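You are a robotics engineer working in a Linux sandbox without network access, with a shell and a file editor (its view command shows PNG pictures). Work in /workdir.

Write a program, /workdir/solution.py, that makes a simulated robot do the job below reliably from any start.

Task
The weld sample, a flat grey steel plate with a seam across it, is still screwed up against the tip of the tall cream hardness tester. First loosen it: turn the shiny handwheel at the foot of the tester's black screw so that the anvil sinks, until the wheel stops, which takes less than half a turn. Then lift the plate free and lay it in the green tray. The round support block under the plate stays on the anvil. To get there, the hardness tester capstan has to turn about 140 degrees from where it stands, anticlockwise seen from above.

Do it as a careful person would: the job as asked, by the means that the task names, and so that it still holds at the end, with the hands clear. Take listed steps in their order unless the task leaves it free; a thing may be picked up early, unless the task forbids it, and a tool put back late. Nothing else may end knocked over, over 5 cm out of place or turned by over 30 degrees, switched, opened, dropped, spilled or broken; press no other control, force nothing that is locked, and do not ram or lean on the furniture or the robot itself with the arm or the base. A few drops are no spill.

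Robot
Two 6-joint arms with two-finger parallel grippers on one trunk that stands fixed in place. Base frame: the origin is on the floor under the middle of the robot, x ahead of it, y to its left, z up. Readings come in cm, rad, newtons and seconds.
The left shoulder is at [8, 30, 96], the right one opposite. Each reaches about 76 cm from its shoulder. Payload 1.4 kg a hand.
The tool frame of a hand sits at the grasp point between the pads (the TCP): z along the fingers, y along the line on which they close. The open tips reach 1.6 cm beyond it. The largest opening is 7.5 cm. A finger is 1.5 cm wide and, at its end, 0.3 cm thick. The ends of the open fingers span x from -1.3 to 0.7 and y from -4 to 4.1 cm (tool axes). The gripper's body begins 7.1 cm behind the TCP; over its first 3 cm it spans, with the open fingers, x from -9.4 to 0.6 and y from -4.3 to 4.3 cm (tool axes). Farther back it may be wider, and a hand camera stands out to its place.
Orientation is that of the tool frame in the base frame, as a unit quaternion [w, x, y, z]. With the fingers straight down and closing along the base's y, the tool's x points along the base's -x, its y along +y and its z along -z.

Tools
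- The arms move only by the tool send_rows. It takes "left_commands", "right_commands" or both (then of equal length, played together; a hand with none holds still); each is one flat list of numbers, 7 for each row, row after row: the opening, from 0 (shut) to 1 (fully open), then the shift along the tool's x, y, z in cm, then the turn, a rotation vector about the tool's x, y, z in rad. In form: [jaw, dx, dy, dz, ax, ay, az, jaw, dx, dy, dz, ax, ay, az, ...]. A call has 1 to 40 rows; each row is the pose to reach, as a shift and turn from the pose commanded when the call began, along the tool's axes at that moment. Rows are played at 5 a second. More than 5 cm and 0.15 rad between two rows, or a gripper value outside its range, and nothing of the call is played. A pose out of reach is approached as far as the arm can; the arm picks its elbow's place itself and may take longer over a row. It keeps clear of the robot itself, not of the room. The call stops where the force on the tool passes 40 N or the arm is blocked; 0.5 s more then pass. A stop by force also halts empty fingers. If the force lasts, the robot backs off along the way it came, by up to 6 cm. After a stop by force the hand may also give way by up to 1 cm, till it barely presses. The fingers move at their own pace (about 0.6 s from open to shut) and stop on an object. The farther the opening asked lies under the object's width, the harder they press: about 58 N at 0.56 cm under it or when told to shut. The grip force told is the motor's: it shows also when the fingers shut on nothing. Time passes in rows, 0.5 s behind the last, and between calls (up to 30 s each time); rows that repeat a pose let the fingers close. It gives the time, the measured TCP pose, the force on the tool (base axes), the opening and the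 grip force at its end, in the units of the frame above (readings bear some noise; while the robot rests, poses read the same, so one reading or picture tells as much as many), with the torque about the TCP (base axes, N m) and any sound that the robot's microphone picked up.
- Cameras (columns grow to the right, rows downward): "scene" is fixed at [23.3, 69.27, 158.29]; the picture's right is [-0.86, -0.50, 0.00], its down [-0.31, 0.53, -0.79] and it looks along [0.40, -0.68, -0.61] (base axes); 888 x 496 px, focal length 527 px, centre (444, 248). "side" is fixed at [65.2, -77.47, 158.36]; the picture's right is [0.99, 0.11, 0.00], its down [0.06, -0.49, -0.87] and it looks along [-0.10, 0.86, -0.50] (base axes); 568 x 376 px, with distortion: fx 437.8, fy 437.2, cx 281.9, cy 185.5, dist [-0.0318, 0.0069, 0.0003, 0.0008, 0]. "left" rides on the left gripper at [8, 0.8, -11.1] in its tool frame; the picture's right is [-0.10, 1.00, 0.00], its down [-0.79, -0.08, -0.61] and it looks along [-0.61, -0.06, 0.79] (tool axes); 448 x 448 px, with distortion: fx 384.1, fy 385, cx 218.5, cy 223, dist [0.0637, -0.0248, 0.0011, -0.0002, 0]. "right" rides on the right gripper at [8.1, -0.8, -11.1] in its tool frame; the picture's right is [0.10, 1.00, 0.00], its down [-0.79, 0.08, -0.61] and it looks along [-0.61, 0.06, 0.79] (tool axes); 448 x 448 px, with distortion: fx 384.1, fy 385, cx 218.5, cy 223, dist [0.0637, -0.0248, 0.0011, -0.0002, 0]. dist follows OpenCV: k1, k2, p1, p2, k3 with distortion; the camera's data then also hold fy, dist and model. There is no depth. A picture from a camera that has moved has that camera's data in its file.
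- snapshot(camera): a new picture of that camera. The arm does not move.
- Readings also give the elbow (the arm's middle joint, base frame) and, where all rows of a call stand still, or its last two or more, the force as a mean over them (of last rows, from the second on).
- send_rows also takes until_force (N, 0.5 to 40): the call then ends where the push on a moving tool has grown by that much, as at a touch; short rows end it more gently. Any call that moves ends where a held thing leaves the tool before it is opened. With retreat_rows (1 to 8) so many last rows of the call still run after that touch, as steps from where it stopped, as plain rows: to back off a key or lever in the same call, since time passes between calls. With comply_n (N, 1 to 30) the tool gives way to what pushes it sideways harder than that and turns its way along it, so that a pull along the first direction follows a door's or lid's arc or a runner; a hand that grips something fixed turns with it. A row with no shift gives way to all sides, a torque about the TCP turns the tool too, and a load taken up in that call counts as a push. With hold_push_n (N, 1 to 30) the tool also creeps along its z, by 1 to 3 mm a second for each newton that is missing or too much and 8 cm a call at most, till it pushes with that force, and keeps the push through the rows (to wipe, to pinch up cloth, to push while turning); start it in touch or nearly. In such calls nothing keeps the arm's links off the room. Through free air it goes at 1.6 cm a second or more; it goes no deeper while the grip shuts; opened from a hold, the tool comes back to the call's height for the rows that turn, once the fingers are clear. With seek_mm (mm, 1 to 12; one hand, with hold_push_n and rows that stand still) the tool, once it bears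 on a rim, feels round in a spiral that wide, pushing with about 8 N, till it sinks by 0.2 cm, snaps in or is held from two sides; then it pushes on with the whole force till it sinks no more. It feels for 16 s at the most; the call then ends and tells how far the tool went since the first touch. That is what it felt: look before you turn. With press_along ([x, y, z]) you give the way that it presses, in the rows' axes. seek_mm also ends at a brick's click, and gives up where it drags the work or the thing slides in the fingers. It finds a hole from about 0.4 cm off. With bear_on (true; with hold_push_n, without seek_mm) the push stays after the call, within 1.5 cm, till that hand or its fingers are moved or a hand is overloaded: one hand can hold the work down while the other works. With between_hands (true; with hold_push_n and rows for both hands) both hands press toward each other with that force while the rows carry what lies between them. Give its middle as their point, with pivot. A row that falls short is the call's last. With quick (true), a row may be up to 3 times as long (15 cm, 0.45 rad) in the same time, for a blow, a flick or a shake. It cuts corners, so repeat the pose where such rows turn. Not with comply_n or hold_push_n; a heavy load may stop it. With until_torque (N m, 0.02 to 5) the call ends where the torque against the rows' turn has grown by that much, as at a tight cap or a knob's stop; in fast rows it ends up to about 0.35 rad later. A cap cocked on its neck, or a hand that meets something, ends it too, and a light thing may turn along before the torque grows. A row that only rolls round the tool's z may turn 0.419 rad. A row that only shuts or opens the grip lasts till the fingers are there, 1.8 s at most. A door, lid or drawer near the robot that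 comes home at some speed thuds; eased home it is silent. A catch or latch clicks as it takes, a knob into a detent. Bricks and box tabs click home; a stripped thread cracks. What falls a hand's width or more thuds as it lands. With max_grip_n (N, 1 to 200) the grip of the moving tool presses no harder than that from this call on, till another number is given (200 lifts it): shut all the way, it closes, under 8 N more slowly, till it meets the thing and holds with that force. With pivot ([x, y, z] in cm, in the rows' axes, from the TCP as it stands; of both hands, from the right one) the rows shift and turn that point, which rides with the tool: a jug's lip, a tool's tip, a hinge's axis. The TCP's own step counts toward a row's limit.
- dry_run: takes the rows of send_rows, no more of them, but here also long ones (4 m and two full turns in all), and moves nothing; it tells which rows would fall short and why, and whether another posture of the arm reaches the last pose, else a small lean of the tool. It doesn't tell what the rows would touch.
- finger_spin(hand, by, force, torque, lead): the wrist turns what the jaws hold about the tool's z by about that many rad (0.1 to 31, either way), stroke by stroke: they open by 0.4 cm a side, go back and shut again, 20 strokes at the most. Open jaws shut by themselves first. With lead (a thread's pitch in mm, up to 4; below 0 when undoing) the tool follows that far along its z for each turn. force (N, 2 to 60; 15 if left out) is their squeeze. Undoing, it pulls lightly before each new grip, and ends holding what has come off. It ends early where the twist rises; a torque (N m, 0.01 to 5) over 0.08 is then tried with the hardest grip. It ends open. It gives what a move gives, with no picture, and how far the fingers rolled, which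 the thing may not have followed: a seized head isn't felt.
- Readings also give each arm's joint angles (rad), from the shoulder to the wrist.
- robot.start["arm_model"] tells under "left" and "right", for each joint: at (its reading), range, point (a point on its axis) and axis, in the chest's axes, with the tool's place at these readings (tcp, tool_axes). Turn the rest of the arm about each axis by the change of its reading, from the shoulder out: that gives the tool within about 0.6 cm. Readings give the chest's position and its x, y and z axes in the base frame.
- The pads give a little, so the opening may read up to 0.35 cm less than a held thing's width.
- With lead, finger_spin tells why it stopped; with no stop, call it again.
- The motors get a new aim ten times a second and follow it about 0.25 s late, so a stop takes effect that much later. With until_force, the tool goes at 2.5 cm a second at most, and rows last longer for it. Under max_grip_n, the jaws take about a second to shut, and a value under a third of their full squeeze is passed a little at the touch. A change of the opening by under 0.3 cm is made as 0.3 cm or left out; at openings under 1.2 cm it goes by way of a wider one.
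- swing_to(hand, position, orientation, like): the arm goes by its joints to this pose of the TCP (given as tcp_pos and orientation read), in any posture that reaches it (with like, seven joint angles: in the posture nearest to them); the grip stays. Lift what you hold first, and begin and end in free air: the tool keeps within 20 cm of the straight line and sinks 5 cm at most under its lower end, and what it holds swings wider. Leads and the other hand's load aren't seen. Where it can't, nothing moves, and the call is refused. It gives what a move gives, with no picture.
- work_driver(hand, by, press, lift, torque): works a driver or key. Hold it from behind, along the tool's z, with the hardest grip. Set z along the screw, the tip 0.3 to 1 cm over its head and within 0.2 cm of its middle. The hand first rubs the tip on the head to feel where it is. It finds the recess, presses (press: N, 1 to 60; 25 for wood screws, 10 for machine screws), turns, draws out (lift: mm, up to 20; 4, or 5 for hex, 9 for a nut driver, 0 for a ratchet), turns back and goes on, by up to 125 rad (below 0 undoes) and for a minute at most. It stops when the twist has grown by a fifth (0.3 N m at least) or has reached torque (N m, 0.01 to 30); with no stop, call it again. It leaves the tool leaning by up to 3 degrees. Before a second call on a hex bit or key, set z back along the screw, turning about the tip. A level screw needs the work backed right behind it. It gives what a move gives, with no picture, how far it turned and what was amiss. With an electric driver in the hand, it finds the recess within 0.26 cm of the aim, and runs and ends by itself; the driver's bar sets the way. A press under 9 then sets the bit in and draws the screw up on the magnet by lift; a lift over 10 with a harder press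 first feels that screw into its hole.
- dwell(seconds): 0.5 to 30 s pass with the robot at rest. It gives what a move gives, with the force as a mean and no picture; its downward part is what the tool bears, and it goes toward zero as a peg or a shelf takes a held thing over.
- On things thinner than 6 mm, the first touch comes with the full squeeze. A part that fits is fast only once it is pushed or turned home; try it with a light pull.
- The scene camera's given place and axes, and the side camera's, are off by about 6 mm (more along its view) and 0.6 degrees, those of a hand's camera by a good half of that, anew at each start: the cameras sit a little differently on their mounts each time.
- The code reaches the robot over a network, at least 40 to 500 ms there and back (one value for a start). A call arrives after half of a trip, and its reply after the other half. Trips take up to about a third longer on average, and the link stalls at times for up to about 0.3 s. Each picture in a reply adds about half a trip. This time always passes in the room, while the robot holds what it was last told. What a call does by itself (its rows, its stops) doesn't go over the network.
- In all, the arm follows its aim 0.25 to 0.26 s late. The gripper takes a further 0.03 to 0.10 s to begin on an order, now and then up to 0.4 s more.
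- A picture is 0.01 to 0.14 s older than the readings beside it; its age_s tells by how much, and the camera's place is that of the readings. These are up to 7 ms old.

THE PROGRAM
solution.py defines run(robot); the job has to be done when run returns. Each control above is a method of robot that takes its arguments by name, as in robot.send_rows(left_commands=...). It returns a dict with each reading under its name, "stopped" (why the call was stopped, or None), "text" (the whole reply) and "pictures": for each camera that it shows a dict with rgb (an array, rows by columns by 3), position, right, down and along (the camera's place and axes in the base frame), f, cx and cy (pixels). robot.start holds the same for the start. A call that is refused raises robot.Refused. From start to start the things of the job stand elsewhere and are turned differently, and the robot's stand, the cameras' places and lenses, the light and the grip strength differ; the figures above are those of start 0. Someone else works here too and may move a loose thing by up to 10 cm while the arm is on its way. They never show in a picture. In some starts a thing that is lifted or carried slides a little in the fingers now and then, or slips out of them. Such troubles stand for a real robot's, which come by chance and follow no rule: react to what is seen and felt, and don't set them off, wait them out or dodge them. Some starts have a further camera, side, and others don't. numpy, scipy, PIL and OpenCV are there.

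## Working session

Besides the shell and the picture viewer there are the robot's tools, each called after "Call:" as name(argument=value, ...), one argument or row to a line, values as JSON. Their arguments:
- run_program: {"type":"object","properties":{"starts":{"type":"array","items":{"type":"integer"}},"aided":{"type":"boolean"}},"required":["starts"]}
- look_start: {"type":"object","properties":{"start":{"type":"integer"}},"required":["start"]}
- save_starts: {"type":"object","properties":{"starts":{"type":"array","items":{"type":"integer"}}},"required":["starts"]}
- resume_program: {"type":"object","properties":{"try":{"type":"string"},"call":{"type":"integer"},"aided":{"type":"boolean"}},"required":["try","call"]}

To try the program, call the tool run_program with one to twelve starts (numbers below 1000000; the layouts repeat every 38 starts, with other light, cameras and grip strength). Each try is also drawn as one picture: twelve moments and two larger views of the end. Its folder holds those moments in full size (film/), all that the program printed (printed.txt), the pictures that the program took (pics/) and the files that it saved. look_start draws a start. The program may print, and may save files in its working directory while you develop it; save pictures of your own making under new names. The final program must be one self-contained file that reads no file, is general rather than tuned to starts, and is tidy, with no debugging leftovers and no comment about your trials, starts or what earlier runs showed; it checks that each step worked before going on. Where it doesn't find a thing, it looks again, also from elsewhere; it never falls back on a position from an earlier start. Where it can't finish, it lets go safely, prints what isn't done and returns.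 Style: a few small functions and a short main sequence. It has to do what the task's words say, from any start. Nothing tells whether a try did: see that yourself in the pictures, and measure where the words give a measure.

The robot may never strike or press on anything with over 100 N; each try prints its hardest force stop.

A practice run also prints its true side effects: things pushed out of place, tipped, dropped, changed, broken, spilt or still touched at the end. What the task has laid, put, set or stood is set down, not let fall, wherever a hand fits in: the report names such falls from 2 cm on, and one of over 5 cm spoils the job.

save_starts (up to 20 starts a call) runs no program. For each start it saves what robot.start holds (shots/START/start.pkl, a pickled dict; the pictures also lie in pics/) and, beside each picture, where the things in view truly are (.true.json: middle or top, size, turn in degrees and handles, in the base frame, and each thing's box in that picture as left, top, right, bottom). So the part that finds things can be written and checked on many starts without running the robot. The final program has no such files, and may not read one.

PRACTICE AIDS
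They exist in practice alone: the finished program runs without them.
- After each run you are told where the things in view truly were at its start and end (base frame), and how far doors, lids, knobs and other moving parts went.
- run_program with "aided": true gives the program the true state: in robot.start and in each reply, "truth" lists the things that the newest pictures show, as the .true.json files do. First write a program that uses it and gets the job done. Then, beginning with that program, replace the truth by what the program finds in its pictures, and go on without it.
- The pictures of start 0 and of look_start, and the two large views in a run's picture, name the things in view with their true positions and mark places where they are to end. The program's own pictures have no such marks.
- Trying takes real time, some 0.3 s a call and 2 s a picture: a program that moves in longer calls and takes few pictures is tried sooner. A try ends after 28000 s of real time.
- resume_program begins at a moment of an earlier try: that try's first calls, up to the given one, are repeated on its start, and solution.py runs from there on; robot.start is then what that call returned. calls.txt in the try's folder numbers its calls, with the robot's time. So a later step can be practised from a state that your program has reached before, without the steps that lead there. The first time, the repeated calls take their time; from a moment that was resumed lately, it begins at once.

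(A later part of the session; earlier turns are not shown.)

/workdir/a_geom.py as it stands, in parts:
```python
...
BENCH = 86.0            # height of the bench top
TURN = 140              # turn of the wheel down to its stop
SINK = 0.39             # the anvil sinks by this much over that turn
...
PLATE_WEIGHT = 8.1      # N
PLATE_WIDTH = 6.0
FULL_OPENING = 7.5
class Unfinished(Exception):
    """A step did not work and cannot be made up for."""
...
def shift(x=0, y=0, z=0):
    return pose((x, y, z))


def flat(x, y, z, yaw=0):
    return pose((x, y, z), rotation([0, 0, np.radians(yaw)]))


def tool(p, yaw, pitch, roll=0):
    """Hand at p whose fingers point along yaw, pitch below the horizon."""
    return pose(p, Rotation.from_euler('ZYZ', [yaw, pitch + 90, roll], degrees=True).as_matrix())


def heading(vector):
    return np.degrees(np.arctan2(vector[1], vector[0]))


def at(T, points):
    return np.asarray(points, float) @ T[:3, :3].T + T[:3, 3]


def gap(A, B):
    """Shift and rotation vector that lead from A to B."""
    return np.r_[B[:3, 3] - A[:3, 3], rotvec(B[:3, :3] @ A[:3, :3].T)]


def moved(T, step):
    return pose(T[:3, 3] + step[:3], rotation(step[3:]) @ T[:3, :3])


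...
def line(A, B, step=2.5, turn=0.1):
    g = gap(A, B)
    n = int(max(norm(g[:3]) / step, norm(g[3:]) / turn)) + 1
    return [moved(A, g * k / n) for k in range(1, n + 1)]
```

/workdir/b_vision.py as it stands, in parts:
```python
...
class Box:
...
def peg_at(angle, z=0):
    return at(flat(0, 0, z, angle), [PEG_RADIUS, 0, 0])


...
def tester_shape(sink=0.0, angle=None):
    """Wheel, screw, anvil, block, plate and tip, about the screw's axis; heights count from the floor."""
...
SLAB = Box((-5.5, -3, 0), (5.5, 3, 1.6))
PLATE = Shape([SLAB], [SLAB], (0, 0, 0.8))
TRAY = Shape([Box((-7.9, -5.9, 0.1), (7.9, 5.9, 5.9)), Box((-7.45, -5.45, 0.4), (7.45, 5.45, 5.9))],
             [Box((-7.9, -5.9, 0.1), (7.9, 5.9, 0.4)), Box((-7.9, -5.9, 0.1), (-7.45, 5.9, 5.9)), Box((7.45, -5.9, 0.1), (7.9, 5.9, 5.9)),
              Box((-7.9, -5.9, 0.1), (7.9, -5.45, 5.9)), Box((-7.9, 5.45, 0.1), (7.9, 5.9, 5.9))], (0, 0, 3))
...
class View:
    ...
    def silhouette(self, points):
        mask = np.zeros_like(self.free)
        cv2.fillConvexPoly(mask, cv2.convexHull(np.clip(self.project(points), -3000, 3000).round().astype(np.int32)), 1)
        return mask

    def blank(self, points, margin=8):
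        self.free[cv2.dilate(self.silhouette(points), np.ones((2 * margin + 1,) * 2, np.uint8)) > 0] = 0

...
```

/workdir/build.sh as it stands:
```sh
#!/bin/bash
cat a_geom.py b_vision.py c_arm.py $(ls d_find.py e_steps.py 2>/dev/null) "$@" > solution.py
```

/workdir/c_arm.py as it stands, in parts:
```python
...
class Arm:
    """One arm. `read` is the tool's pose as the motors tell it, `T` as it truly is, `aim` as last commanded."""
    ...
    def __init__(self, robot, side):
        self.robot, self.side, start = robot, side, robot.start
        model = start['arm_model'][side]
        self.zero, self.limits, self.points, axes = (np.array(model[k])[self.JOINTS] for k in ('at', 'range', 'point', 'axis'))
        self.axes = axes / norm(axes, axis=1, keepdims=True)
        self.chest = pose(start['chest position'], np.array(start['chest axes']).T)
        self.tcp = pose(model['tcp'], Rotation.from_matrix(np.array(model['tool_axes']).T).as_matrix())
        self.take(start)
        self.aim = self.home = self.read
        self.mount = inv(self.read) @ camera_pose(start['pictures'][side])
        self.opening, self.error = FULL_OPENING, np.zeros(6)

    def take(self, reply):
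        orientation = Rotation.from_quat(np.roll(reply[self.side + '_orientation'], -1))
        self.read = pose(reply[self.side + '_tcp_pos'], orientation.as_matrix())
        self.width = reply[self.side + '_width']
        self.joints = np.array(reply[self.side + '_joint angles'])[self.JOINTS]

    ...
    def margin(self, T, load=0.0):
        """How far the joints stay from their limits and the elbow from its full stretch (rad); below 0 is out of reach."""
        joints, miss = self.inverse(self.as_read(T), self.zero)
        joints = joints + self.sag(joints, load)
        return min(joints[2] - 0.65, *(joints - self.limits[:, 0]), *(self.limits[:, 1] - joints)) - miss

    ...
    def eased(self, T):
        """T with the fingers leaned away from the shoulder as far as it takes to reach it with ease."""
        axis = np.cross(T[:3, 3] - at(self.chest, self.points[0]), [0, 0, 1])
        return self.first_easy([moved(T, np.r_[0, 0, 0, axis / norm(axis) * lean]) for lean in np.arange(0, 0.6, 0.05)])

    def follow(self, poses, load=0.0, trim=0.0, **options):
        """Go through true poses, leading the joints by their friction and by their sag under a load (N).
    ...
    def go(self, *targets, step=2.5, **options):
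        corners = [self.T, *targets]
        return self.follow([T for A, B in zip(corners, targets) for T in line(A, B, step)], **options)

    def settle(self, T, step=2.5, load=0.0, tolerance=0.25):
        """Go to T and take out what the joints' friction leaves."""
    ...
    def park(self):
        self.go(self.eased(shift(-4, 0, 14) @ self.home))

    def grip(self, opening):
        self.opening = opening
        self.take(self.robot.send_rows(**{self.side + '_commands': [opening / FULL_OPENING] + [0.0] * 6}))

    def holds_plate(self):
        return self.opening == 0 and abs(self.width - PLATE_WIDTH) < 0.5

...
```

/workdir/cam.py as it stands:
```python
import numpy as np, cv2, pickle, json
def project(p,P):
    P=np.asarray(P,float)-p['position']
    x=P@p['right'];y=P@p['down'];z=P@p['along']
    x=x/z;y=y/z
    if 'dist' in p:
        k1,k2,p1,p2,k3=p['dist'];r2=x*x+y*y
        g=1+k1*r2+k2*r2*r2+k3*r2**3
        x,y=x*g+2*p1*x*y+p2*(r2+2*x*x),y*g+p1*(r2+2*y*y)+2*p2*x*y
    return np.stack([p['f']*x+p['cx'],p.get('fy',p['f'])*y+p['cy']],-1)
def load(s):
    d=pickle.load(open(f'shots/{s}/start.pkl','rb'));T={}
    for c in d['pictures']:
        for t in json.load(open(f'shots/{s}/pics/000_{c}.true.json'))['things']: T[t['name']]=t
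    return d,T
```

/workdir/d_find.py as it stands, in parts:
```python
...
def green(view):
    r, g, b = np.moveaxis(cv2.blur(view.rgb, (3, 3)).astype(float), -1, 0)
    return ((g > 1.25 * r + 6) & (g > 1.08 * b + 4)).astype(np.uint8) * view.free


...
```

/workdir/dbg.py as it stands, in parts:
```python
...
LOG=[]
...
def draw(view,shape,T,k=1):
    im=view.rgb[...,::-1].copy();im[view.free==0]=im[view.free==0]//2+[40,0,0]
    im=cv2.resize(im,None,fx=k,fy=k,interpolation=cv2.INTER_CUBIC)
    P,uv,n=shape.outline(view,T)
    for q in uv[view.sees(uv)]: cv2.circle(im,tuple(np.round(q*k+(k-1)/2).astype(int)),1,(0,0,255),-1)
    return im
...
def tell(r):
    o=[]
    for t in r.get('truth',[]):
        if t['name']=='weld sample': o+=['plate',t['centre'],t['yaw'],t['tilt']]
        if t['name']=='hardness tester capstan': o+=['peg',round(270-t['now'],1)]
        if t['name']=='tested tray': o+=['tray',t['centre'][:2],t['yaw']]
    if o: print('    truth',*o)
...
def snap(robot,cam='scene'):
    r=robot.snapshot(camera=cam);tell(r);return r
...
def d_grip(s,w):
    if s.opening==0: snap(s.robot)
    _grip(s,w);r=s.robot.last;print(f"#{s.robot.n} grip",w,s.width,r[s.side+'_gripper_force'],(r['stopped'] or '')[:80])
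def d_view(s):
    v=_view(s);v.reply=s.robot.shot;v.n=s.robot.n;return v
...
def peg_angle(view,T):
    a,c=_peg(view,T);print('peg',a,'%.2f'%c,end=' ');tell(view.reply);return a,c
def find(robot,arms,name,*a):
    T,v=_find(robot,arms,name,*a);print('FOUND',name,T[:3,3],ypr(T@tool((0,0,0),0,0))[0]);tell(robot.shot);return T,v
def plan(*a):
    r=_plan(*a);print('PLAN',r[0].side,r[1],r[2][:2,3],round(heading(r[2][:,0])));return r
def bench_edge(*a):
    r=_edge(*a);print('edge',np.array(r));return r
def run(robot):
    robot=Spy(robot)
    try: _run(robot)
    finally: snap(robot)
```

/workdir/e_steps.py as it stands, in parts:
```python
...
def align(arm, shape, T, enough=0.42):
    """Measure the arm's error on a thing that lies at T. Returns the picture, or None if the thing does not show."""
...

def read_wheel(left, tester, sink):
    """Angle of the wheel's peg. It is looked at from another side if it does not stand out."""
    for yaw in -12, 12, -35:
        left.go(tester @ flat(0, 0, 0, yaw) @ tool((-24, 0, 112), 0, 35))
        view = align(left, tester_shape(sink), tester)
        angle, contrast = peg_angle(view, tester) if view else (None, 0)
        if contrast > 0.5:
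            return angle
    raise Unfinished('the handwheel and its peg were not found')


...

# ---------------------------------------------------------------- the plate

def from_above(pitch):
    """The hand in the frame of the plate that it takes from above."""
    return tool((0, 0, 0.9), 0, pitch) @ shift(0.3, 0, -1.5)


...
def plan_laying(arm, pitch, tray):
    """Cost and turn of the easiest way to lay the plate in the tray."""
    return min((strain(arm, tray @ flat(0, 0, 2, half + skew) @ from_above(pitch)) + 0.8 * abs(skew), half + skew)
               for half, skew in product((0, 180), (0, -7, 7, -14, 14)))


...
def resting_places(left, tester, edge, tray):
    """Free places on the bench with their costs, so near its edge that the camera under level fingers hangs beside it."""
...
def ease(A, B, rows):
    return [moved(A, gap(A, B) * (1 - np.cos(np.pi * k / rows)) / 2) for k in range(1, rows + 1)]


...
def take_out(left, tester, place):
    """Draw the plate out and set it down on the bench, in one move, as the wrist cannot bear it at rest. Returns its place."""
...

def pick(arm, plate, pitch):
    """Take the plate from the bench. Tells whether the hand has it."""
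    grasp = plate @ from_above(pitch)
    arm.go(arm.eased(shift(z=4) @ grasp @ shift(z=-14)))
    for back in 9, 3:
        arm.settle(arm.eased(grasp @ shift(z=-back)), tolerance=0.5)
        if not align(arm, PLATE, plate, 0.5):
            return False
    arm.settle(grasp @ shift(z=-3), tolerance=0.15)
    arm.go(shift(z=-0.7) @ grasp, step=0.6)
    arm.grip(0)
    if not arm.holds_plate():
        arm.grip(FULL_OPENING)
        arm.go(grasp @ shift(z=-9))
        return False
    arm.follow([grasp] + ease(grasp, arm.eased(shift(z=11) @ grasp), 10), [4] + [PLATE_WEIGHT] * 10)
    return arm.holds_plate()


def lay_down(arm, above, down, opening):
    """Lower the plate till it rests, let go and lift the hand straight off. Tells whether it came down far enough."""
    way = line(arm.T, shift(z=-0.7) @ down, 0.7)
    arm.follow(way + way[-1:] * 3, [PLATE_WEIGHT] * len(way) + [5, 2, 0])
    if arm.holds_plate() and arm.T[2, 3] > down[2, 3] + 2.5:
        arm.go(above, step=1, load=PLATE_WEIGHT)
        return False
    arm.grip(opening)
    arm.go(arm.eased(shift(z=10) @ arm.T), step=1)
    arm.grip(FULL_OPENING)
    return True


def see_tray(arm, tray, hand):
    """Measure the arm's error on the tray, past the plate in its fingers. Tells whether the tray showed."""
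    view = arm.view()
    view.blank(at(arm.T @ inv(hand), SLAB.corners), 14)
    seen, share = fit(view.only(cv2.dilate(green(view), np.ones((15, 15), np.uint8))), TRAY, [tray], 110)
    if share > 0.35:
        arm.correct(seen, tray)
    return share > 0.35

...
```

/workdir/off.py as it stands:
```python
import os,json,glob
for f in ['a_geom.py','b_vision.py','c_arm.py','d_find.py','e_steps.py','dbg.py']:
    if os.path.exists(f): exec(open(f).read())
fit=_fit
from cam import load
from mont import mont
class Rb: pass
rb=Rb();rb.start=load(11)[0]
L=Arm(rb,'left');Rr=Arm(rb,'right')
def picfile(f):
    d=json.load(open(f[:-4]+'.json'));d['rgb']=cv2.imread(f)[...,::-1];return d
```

View /workdir/v/a.png

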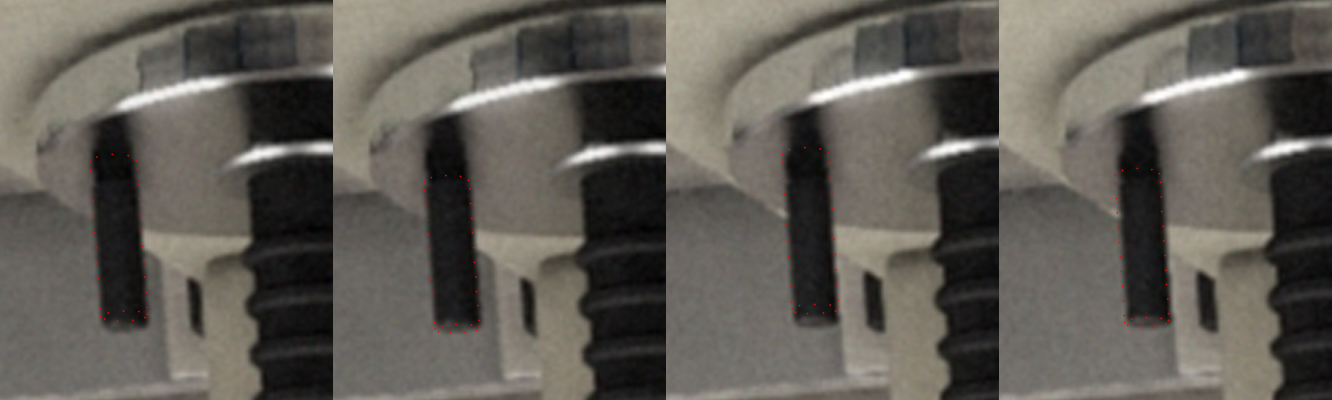

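```bash
cd /workdir && python3 - <<'E'
s=open('e_steps.py').read()
old=s[s.index("def read_wheel("):s.index("# ---------------------------------------------------------------- the plate")]
new='''def read_wheel(left, tester, sink, sides):
    """Angle of the wheel's peg, from the first of the sides (yaws) from which it stands out."""
    for yaw in sides:
        left.go(tester @ flat(0, 0, 0, yaw) @ tool((-23, 0, 113), 0, 37))
        view = align(left, tester_shape(sink), tester)
        angle, contrast = peg_angle(view, tester) if view else (None, 0)
        if contrast > 0.55:
            return angle
    raise Unfinished('the handwheel and its peg were not found')


def sweep_peg(left, tester, angle):
    """Wipe the peg across the front of the screw with the pad of the open left finger.

    The hand is rolled so that its camera clears the tester's foot.
    """
    def pad_at(side):
        return tester @ flat(0, 0, 0, -25) @ tool((-5.1, side, 103.2), 0, 0, -35) @ shift(-0.6, -FULL_OPENING / 2)

    first = pad_at(peg_at(angle + 25)[1] + 2.6)
    left.go(shift(z=2) @ first @ shift(z=-9))
    align(left, tester_shape(0, angle), tester)
    left.settle(first, step=1.5, tolerance=0.5)
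    left.go(pad_at(-7.5), step=0.5)
    left.go(shift(y=1.5) @ left.T, shift(y=1.5, z=2) @ left.T @ shift(z=-8))


def push_peg(left, tester, angle, stop):
    """Push the peg round to the wheel's stop with the notch between the fingertips."""
    straight = heading(at(inv(tester), left.shoulder) * -1)

    def behind(angle):
        return tester @ tool(peg_at(angle, 103.6), straight + 0.2 * (angle - stop), 2, -35) @ shift(0.3, 0, -2.4)

    left.go(shift(z=4) @ behind(angle) @ shift(z=-9))
    align(left, tester_shape(SINK, angle), tester)
    left.grip(1.3)
    left.go(behind(angle) @ shift(z=-4))
    left.settle(behind(angle) @ shift(z=-2), tolerance=0.4)
    if not left.go(*map(behind, np.linspace(angle, stop - 5, 12)), step=0.8):
        left.follow([shift(x) @ behind(stop) for x in np.arange(0, 2.1, 0.4)], until_force=20)
    left.follow([left.T])
    left.grip(2.6)
    left.go(left.T @ shift(z=-6), shift(-3, 0, 3) @ left.T @ shift(z=-6))
    left.grip(FULL_OPENING)


def loosen(left, tester):
    start = angle = read_wheel(left, tester, 0, (-8, 12, -35))
    for _ in range(6):
        pushed = angle > 180
        if pushed:
            push_peg(left, tester, min(angle, start + TURN - 10), start + TURN)
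        else:
            sweep_peg(left, tester, angle)
        angle = read_wheel(left, tester, SINK, (-38, -8, 12))
        if pushed and angle > start + TURN - 8:
            return
    raise Unfinished(f'the handwheel turned only {angle - start} degrees and is not at its stop')


'''
s=s.replace(old,new)
s=s[:s.index("def pick(arm")]+'''def pick(arm, plate, pitch):
    """Grip the plate on the bench. Tells whether the hand has it."""
    grasp = plate @ from_above(pitch)
    arm.go(arm.eased(shift(z=4) @ grasp @ shift(z=-14)))
    for back in 9, 3:
        arm.settle(arm.eased(grasp @ shift(z=-back)), tolerance=0.5)
        if not align(arm, PLATE, plate, 0.5):
            return False
    arm.settle(grasp @ shift(z=-3), tolerance=0.15)
    arm.go(shift(z=-0.7) @ grasp, step=0.6)
    arm.grip(0)
    return arm.holds_plate()


def over_tray(robot, arm, pitch, tray):
    """Lift the plate and bring it over the tray, which may have been moved. Returns the tray's pose, or None."""
    hand = inv(flat(*(arm.T @ inv(from_above(pitch)))[:2, 3], BENCH, heading(arm.T[:, 1]) - 90)) @ arm.T
    way, loads = [arm.T] + ease(arm.T, arm.eased(shift(z=10) @ arm.T), 9), [4]
    for _ in range(4):
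        cost, turn = plan_laying(arm, pitch, tray)
        if cost > 30:
            return None
        aside = tray @ flat(0, 0, 10, turn) @ shift(y=3.5 if arm.side == 'right' else -3.5) @ from_above(pitch)
        way += ease(way[-1], arm.eased(aside), int(norm(gap(way[-1], aside)[:3]) / 2) + 3)
        arm.follow(way, loads + [PLATE_WEIGHT] * (len(way) - 1))
        if not arm.holds_plate():
            return None
        view = arm.view()
        view.blank(at(arm.T @ inv(hand), SLAB.corners), 12)
        seen, overlap = match_tray(view, tray)
        if overlap < 0.8:
            tray = find(robot, [], 'tray', spot_tray, 0.4)[0]
        elif norm(gap(seen, tray)[:3]) < 2:
            return seen
        else:
            tray = seen
        way, loads = [arm.T], [PLATE_WEIGHT]


def lay_down(arm, down):
    """Lower the plate till it rests and let go. Tells whether it came all the way down."""
    above = arm.eased(shift(z=9) @ down)
    arm.settle(above, load=PLATE_WEIGHT, tolerance=0.7)
    way = line(arm.T, shift(z=-0.7) @ arm.eased(down), 0.7)
    arm.follow(way + way[-1:] * 3, [PLATE_WEIGHT] * len(way) + [5, 2, 0])
    if arm.holds_plate() and arm.T[2, 3] > down[2, 3] + 2.5:
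        arm.go(above, step=1, load=PLATE_WEIGHT)
        return False
    return True


def let_go(arm):
    """Open only a little and lift the hand straight off, as the fingers fill the tray's width."""
    arm.grip(max(arm.width, PLATE_WIDTH) + 0.17)
    arm.go(arm.eased(shift(z=10) @ arm.T), step=1)
    arm.grip(FULL_OPENING)


def lies_in_tray(arm, tray):
    arm.go(arm.eased(flat(*tray[:3, 3], heading(tray[:3, 3] - arm.shoulder)) @ tool((-9, 0, 15), 0, 68)))
    view = arm.view()
    tray, overlap = match_tray(view, tray)
    middle = view.silhouette(at(tray, Box((-3, -0.5, 1.9), (3, 0.5, 2)).corners)) & view.free
    return overlap > 0.5 and 2 * np.count_nonzero(middle & green(view)) < np.count_nonzero(middle)


def run(robot):
    left, right = arms = Arm(robot, 'left'), Arm(robot, 'right')
    tester, view = find(robot, arms, 'tester', spot_tester, 0.4, 35)
    _, yaw, edge = bench_edge(view, tester)
    tester = flat(*tester[:2, 3], 0, yaw)
    right.park()
    left.park()
    loosen(left, tester)
    tray, _ = find(robot, [right], 'tray', spot_tray, 0.45)
    arm, pitch, place = plan(arms, resting_places(left, tester, edge, tray), tray)
    plate = take_out(left, tester, place)
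    if pick(arm, plate, pitch):
        tray = over_tray(robot, arm, pitch, tray)
        lay_down(arm, tray @ flat(0, 0, 0.4, plan_laying(arm, pitch, tray)[1]) @ from_above(pitch))
        let_go(arm)
        print('in tray', lies_in_tray(arm, tray))
    arm.park()
'''
open('e_steps.py','w').write(s)
s=open('c_arm.py').read()
s=s.replace("        self.take(start)\n","        self.shoulder = at(self.chest, self.points[1])\n        self.take(start)\n")
s=s.replace("T[:3, 3] - at(self.chest, self.points[0])","T[:3, 3] - self.shoulder")
s=s.replace("shift(-4, 0, 14) @ self.home","shift(-6, np.copysign(6, self.shoulder[1]), 14) @ self.home")
open('c_arm.py','w').write(s)
s=open('dbg.py').read()
s=s.replace("def run(robot):\n    robot=Spy","""_match=match_tray
def match_tray(view,tray):
    T,o=_match(view,tray);print('#%d match %.2f'%(view.n,o),(inv(tray)@T)[:2,3],round(heading((inv(tray)@T)[:,0]),1),end='');tell(view.reply)
    im=draw(view,TRAY,T);im[green(view)>0,1]+=25;cv2.imwrite(f'fit{view.n:03d}.png',im)
    LOG.append(dict(n=view.n,reply=view.reply,cam=view.T,free=np.packbits(view.free),guesses=[tray],T=T,share=o,parts=2));pickle.dump(LOG,open('log.pkl','wb'))
    return T,o
def run(robot):
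    robot=Spy""")
s=s.replace("    if s.opening==0: snap(s.robot)\n","    if s.opening==0: snap(s.robot)\n    if w==2.6: s.view();tell(s.robot.shot)\n")
s=s.replace("    finally: snap(robot)","    finally: snap(robot);print('.\\n'*0+' '*3000)")
open('dbg.py','w').write(s)
E
./build.sh dbg.py && python3 - <<'E'
exec(open('/workdir/off.py').read())
for piv in ((74.2,5),(79.2,20),(79.2,25),(74.2,25)):
    tester=flat(*piv,0);straight = heading(at(inv(tester), L.shoulder) * -1)
    o=[L.margin(tester @ flat(0, 0, 0, -25) @ tool((-5.1, s, 103.2), 0, 0, -35) @ shift(-0.6, -3.75)) for s in (5,-7.5)]
    P=[tester @ tool(peg_at(a, 103.6), straight + 0.2 * (a - 270), 2, -35) @ shift(0.3, 0, -2.4) for a in (190,270)]
    o+=[L.margin(p) for p in P]+[L.margin(shift(2)@P[1])]+[L.margin(tester @ flat(0, 0, 0, y) @ tool((-23, 0, 113), 0, 37)) for y in (-38,-8,12)]
    print(piv,round(straight),['%.2f'%x for x in o],(inv(tester)@P[1]@L.mount)[:3,3])
E
```

```text
(74.2, 5) -21 ['0.65', '0.73', '0.77', '0.36', '0.15', '0.18', '0.34', '-3.77'] [-14.4  -4.5  96.8]
(79.2, 20) -8 ['0.33', '0.72', '0.70', '0.35', '0.12', '-2.54', '0.38', '-0.05'] [-14.2  -7.7  96.8]
(79.2, 25) -4 ['0.27', '0.76', '0.74', '0.42', '0.23', '-4.53', '0.40', '0.17'] [-14.   -8.7  96.8]
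(74.2, 25) -4 ['0.68', '0.88', '0.89', '0.80', '0.66', '-1.92', '0.67', '0.51'] [-14.1  -8.6  96.8]
```

```bash
cd /workdir && cat a_geom.py && cat b_vision.py
```

```text
"""Loosen the hardness tester's handwheel, take out the weld sample and lay it in the green tray.

The left hand turns the wheel by its peg and draws the plate out with level fingers, which alone reach that far.
Level fingers do not fit into the tray, so the plate is set down on the bench and taken again from above.
The joints are soft and have play: before each touch the hand's camera measures where the hand truly is.
Lengths are in cm, poses are 4x4 matrices in the base frame; yaw, pitch, roll and peg angles are in degrees.
"""
from copy import copy
from itertools import product

import cv2
import numpy as np
from numpy.linalg import inv, norm
from scipy.spatial.transform import Rotation

BENCH = 86.0            # height of the bench top
TURN = 140              # turn of the wheel down to its stop
SINK = 0.39             # the anvil sinks by this much over that turn
PEG_RADIUS = 5.5        # distance of the wheel's peg from the screw's axis
PLATE_WEIGHT = 8.1      # N
PLATE_WIDTH = 6.0
FULL_OPENING = 7.5


class Unfinished(Exception):
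    """A step did not work and cannot be made up for."""


# ---------------------------------------------------------------- poses

def rotation(vector):
    return cv2.Rodrigues(np.asarray(vector, float))[0]


def rotvec(R):
    return Rotation.from_matrix(R).as_rotvec()


def pose(p=(0, 0, 0), R=np.eye(3)):
    T = np.eye(4)
    T[:3, :3], T[:3, 3] = R, p
    return T


def shift(x=0, y=0, z=0):
    return pose((x, y, z))


def flat(x, y, z, yaw=0):
    return pose((x, y, z), rotation([0, 0, np.radians(yaw)]))


def tool(p, yaw, pitch, roll=0):
    """Hand at p whose fingers point along yaw, pitch below the horizon."""
    return pose(p, Rotation.from_euler('ZYZ', [yaw, pitch + 90, roll], degrees=True).as_matrix())


def heading(vector):
    return np.degrees(np.arctan2(vector[1], vector[0]))


def at(T, points):
    return np.asarray(points, float) @ T[:3, :3].T + T[:3, 3]


def gap(A, B):
    """Shift and rotation vector that lead from A to B."""
    return np.r_[B[:3, 3] - A[:3, 3], rotvec(B[:3, :3] @ A[:3, :3].T)]


def moved(T, step):
    return pose(T[:3, 3] + step[:3], rotation(step[3:]) @ T[:3, :3])


def turned_about(point, R):
    return pose(point - R @ point, R)


def line(A, B, step=2.5, turn=0.1):
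    g = gap(A, B)
    n = int(max(norm(g[:3]) / step, norm(g[3:]) / turn)) + 1
    return [moved(A, g * k / n) for k in range(1, n + 1)]


# ---------------------------------------------------------------- shapes of the things

def segment(a, b):
    """Points along a straight edge, each with the edge's direction."""
    a, b = np.array(a, float), np.array(b, float)
    n = max(2, int(norm(b - a) / 0.4))
    return np.c_[a + np.outer((np.arange(n) + 0.5) / n, b - a), np.tile((b - a) / norm(b - a), (n, 1))]


class Box:
    def __init__(self, low, high):
        self.low, self.high = np.array(low, float), np.array(high, float)
        self.corners = np.array(list(product(*zip(low, high))), float)
        self.all_edges = np.vstack([segment(a, b) for a, b in product(self.corners, self.corners)
                                    if (a < b).sum() == 1 and (a <= b).all()])

    def edges(self, eye):
        return self.all_edges

    def hides(self, points, eye):
        rays = points - eye + 1e-9
        a, b = (self.low + 0.03 - eye) / rays, (self.high - 0.03 - eye) / rays
        return np.maximum(np.minimum(a, b).max(1), 0) < np.minimum(np.maximum(a, b).min(1), 1)


class Cylinder:
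    def __init__(self, radius, bottom, top, axis=(0, 0), rims=True):
        self.radius, self.bottom, self.top, self.axis, self.rims = radius, bottom, top, np.array(axis, float), rims

    def edges(self, eye):
        to_eye = eye[:2] - self.axis
        a = np.radians(heading(to_eye)) + np.arccos(min(1, self.radius / norm(to_eye))) * np.array([-1, 1])
        found = [segment([*p, self.bottom], [*p, self.top]) for p in self.axis + self.radius * np.c_[np.cos(a), np.sin(a)]]
        a = np.linspace(0, 2 * np.pi, int(14 * self.radius), endpoint=False)
        ring = self.axis + self.radius * np.c_[np.cos(a), np.sin(a)]
        found += [np.c_[ring, z + 0 * a, -np.sin(a), np.cos(a), 0 * a] for z in (self.bottom, self.top) if self.rims]
        return np.vstack(found)

    def hides(self, points, eye):
        rays, e = points - eye + 1e-9, eye[:2] - self.axis
        A, B = (rays[:, :2] ** 2).sum(1), rays[:, :2] @ e
        root = np.sqrt(np.maximum(B * B - A * (e @ e - (self.radius - 0.03) ** 2), 0))
        a, b = (self.bottom + 0.03 - eye[2]) / rays[:, 2], (self.top - 0.03 - eye[2]) / rays[:, 2]
        enter, leave = np.maximum((-B - root) / A, np.minimum(a, b)), np.minimum((-B + root) / A, np.maximum(a, b))
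        return np.maximum(enter, 0) < np.minimum(leave, 1)


class Shape:
    """Parts whose edges are looked for, and solids that hide those edges."""

    def __init__(self, parts, solids, middle):
        self.parts, self.solids, self.middle = parts, solids, middle

    def outline(self, view, T):
        """Visible edge points of the shape at T: in its own frame, in the picture, and the edges' normals there."""
        eye = at(inv(T), view.T[:3, 3])
        edges = np.vstack([part.edges(eye) for part in self.parts])
        for solid in self.solids:
            edges = edges[~solid.hides(edges[:, :3], eye)]
        pixels = view.project(at(T, edges[:, :3]))
        along = view.project(at(T, edges[:, :3] + 0.01 * edges[:, 3:])) - pixels
        return edges[:, :3], pixels, along[:, ::-1] * [-1, 1] / (norm(along, axis=1, keepdims=True) + 1e-9)


def peg_at(angle, z=0):
    return at(flat(0, 0, z, angle), [PEG_RADIUS, 0, 0])


def peg_shape(angle, bottom=100.8):
    return Cylinder(0.65, bottom, 105.05, peg_at(angle)[:2])


def tester_shape(sink=0.0, angle=None):
    """Wheel, screw, anvil, block, plate and tip, about the screw's axis; heights count from the floor."""
    parts = [Cylinder(7.5, 99, 100.8), Cylinder(1.65, 101.8, 113.4 - sink, rims=False),
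             Cylinder(4, 113.4 - sink, 115.4 - sink), Cylinder(3.2, 115.4 - sink, 118.4 - sink),
             Box((-7.7, -3, 118.4 - sink), (3.3, 3, 120 - sink)),
             Cylinder(0.53, 120.8, 123.5, rims=False), Cylinder(2, 123.5, 127.1)]
    parts += [] if angle is None else [peg_shape(angle)]
    return Shape(parts, parts + [Box((-10.2, -10.5, BENCH), (30, 10.5, 98.4)), Box((-6, -8, 127.2), (30, 8, 160))], (0, 0, 112))


SLAB = Box((-5.5, -3, 0), (5.5, 3, 1.6))
PLATE = Shape([SLAB], [SLAB], (0, 0, 0.8))
TRAY = Shape([Box((-7.9, -5.9, 0.1), (7.9, 5.9, 5.9)), Box((-7.45, -5.45, 0.4), (7.45, 5.45, 5.9))],
             [Box((-7.9, -5.9, 0.1), (7.9, 5.9, 0.4)), Box((-7.9, -5.9, 0.1), (-7.45, 5.9, 5.9)), Box((7.45, -5.9, 0.1), (7.9, 5.9, 5.9)),
              Box((-7.9, -5.9, 0.1), (7.9, -5.45, 5.9)), Box((-7.9, 5.45, 0.1), (7.9, 5.9, 5.9))], (0, 0, 3))


# ---------------------------------------------------------------- pictures

class View:
    """A picture with its camera's pose T; `free` marks the pixels that count."""

    def __init__(self, picture):
        self.rgb = np.ascontiguousarray(picture['rgb'])
        self.height, self.width = self.rgb.shape[:2]
        self.T = camera_pose(picture)
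        self.focal = np.array([picture['f'], picture.get('fy', picture['f'])])
        self.centre = np.array([picture['cx'], picture['cy']]) - 0.5
        self.k1, self.k2 = picture.get('dist', (0, 0))[:2]
        smooth = cv2.GaussianBlur(np.sqrt(self.rgb.astype(np.float32)), (0, 0), 0.9)
        self.slopes = cv2.Sobel(smooth, -1, 1, 0) / 8, cv2.Sobel(smooth, -1, 0, 1) / 8
        self.free = np.ones((self.height, self.width), np.uint8)

    def project(self, points):
        local = (points - self.T[:3, 3]) @ self.T[:3, :3]
        n = local[..., :2] / np.maximum(local[..., 2:], 1e-3)
        r2 = np.minimum((n * n).sum(-1, keepdims=True), 2)
        return n * (1 + self.k1 * r2 + self.k2 * r2 * r2) * self.focal + self.centre

    def ray(self, pixel):
        return self.T[:3, :3] @ np.r_[(pixel - self.centre) / self.focal, 1]

    def on_level(self, pixel, z):
        ray = self.ray(pixel)
        return self.T[:3, 3] + ray * (z - self.T[2, 3]) / ray[2]

    def silhouette(self, points):
        mask = np.zeros_like(self.free)
        cv2.fillConvexPoly(mask, cv2.convexHull(np.clip(self.project(points), -3000, 3000).round().astype(np.int32)), 1)
        return mask

    def blank(self, points, margin=8):
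        self.free[cv2.dilate(self.silhouette(points), np.ones((2 * margin + 1,) * 2, np.uint8)) > 0] = 0

    def only(self, mask):
        view = copy(self)
        view.free = self.free * mask
        return view

    def sees(self, pixels):
        u, v = np.moveaxis(np.clip(pixels, 0, [self.width - 1, self.height - 1]).round().astype(int), -1, 0)
        return (u > 1) & (v > 1) & (u < self.width - 2) & (v < self.height - 2) & (self.free[v, u] > 0)

    def across(self, pixels, normals, offsets):
        """Strength of the edges that run the right way, at offsets along each pixel's normal."""
        spots = (pixels[:, None] + offsets[:, None] * normals[:, None]).astype(np.float32)
        gx, gy = (cv2.remap(slope, spots, None, cv2.INTER_LINEAR) for slope in self.slopes)
        nx, ny = normals[:, None, :1], normals[:, None, 1:]
        return np.maximum(norm(gx * nx + gy * ny, axis=-1) - norm(gy * nx - gx * ny, axis=-1), 0) * self.sees(spots)

    def edge_maps(self, reach):
        """For twelve directions, how much more of an edge each pixel is than its surroundings; padded for slide()."""
        gx, gy = self.slopes
        maps = []
        for a in np.arange(12) * np.pi / 12:
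            c, s = np.cos(a), np.sin(a)
            edge = norm(c * gx + s * gy, axis=-1) - 2 * norm(c * gy - s * gx, axis=-1)
            edge = np.clip(edge / 0.35, 0, 1).astype(np.float32) * self.free
            edge = cv2.GaussianBlur(cv2.dilate(edge, np.ones((3, 3), np.uint8)), (0, 0), 1.5)
            maps.append(np.pad(edge - cv2.blur(edge, (25, 25)), 2 * reach))
        return maps


def camera_pose(picture):
    axes = np.c_[picture['right'], picture['down'], picture['along']]
    return pose(picture['position'], Rotation.from_matrix(axes).as_matrix())


def slide(maps, pixels, normals, reach):
    """Best score of an outline moved by up to `reach` pixels each way, and that move."""
    size = 2 * reach + 1
    scores = np.zeros((size, size), np.float32)
    directions = np.round(np.arctan2(normals[:, 1], normals[:, 0]) / np.pi * 12).astype(int) % 12
    for (u, v), k in zip(pixels.round().astype(int) + reach, directions):
        if 0 <= u <= maps[k].shape[1] - size and 0 <= v <= maps[k].shape[0] - size:
            scores += maps[k][v:v + size, u:u + size]
    return scores.max(), np.array(np.unravel_index(scores.argmax(), scores.shape))[::-1] - reach


def refine(view, shape, T, prior, spread):
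    """Pull the shape's outline onto the picture's edges. Returns the pose, the points that match, and their share."""
    stiffness = np.diag(1 / np.square(spread))
    for reach in (10, 8, 6, 4, 3, 3, 2, 2):
        points, pixels, normals = shape.outline(view, T)
        seen = view.sees(pixels)
        points, pixels, normals = points[seen], pixels[seen], normals[seen]
        if len(points) < 15:
            return T, 0, 0
        offsets = np.arange(-reach, reach + 0.1, 0.5)
        edge = view.across(pixels, normals, offsets)
        before, here, after = edge[:, :-2], edge[:, 1:-1], edge[:, 2:]
        peaks = here * ((here >= after) & (here > before))
        best = np.arange(len(points)), (np.minimum(peaks, 0.6) * np.exp(-(offsets[1:-1] / reach) ** 2)).argmax(1)
        trust = np.clip(peaks[best] / 0.25, 0, 1) ** 2
        bend = np.minimum(before - 2 * here + after, -1e-6)
        miss = offsets[1:-1][best[1]] + np.clip(0.25 * (before - after) / bend, -0.5, 0.5)[best]
        middle = shift(*shape.middle)

        def nudged(step):
            return moved(T @ middle, step) @ inv(middle)

        J = np.stack([((view.project(at(nudged(d), points)) - pixels) * normals).sum(1) / 1e-4 for d in np.eye(6) * 1e-4], 1)
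        step = np.zeros(6)
        for _ in range(4):
            w = 0.3 * trust / (1 + ((miss - J @ step) / (0.25 * reach)) ** 2) ** 2
            step = np.linalg.solve(J.T @ (J * w[:, None]) + stiffness, J.T @ (w * miss) + stiffness @ gap(T @ middle, prior @ middle))
        T = nudged(step)
    matched = (trust * (np.abs(miss - J @ step) < 1)).sum()
    return T, matched, matched / len(points)


def fit(view, shape, guesses, reach=80):
    """Pose of a shape in a hand camera's picture, which may be some cm and degrees off. Returns it and the matched share."""
    maps, eye, trials = view.edge_maps(reach), view.T[:3, 3], []
    for guess, spin, scale in product(guesses, (-0.1, -0.05, 0, 0.05, 0.1), (0.9, 0.95, 1, 1.05, 1.1)):
        sight = at(guess, shape.middle) - eye
        T = pose(sight * (scale - 1)) @ turned_about(eye, rotation(spin * sight / norm(sight))) @ guess
        _, pixels, normals = shape.outline(view, T)
        score, move = slide(maps, pixels, normals, reach)
        if score > 0 and view.sees(pixels + move).any():
            spot = pixels[view.sees(pixels + move)].mean(0)
            a, b = view.ray(spot), view.ray(spot + move)
            trials.append((score, turned_about(eye, rotation(np.cross(a, b) / norm(a) / norm(b))) @ T, guess))
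    trials = [(guesses[0], guesses[0])] + [trial[1:] for trial in sorted(trials, key=lambda trial: -trial[0])[:4]]
    T, _, share = max((refine(view, shape, T, guess, [3, 3, 3, 0.06, 0.06, 0.08]) for T, guess in trials), key=lambda r: r[1])
    return T, share
```

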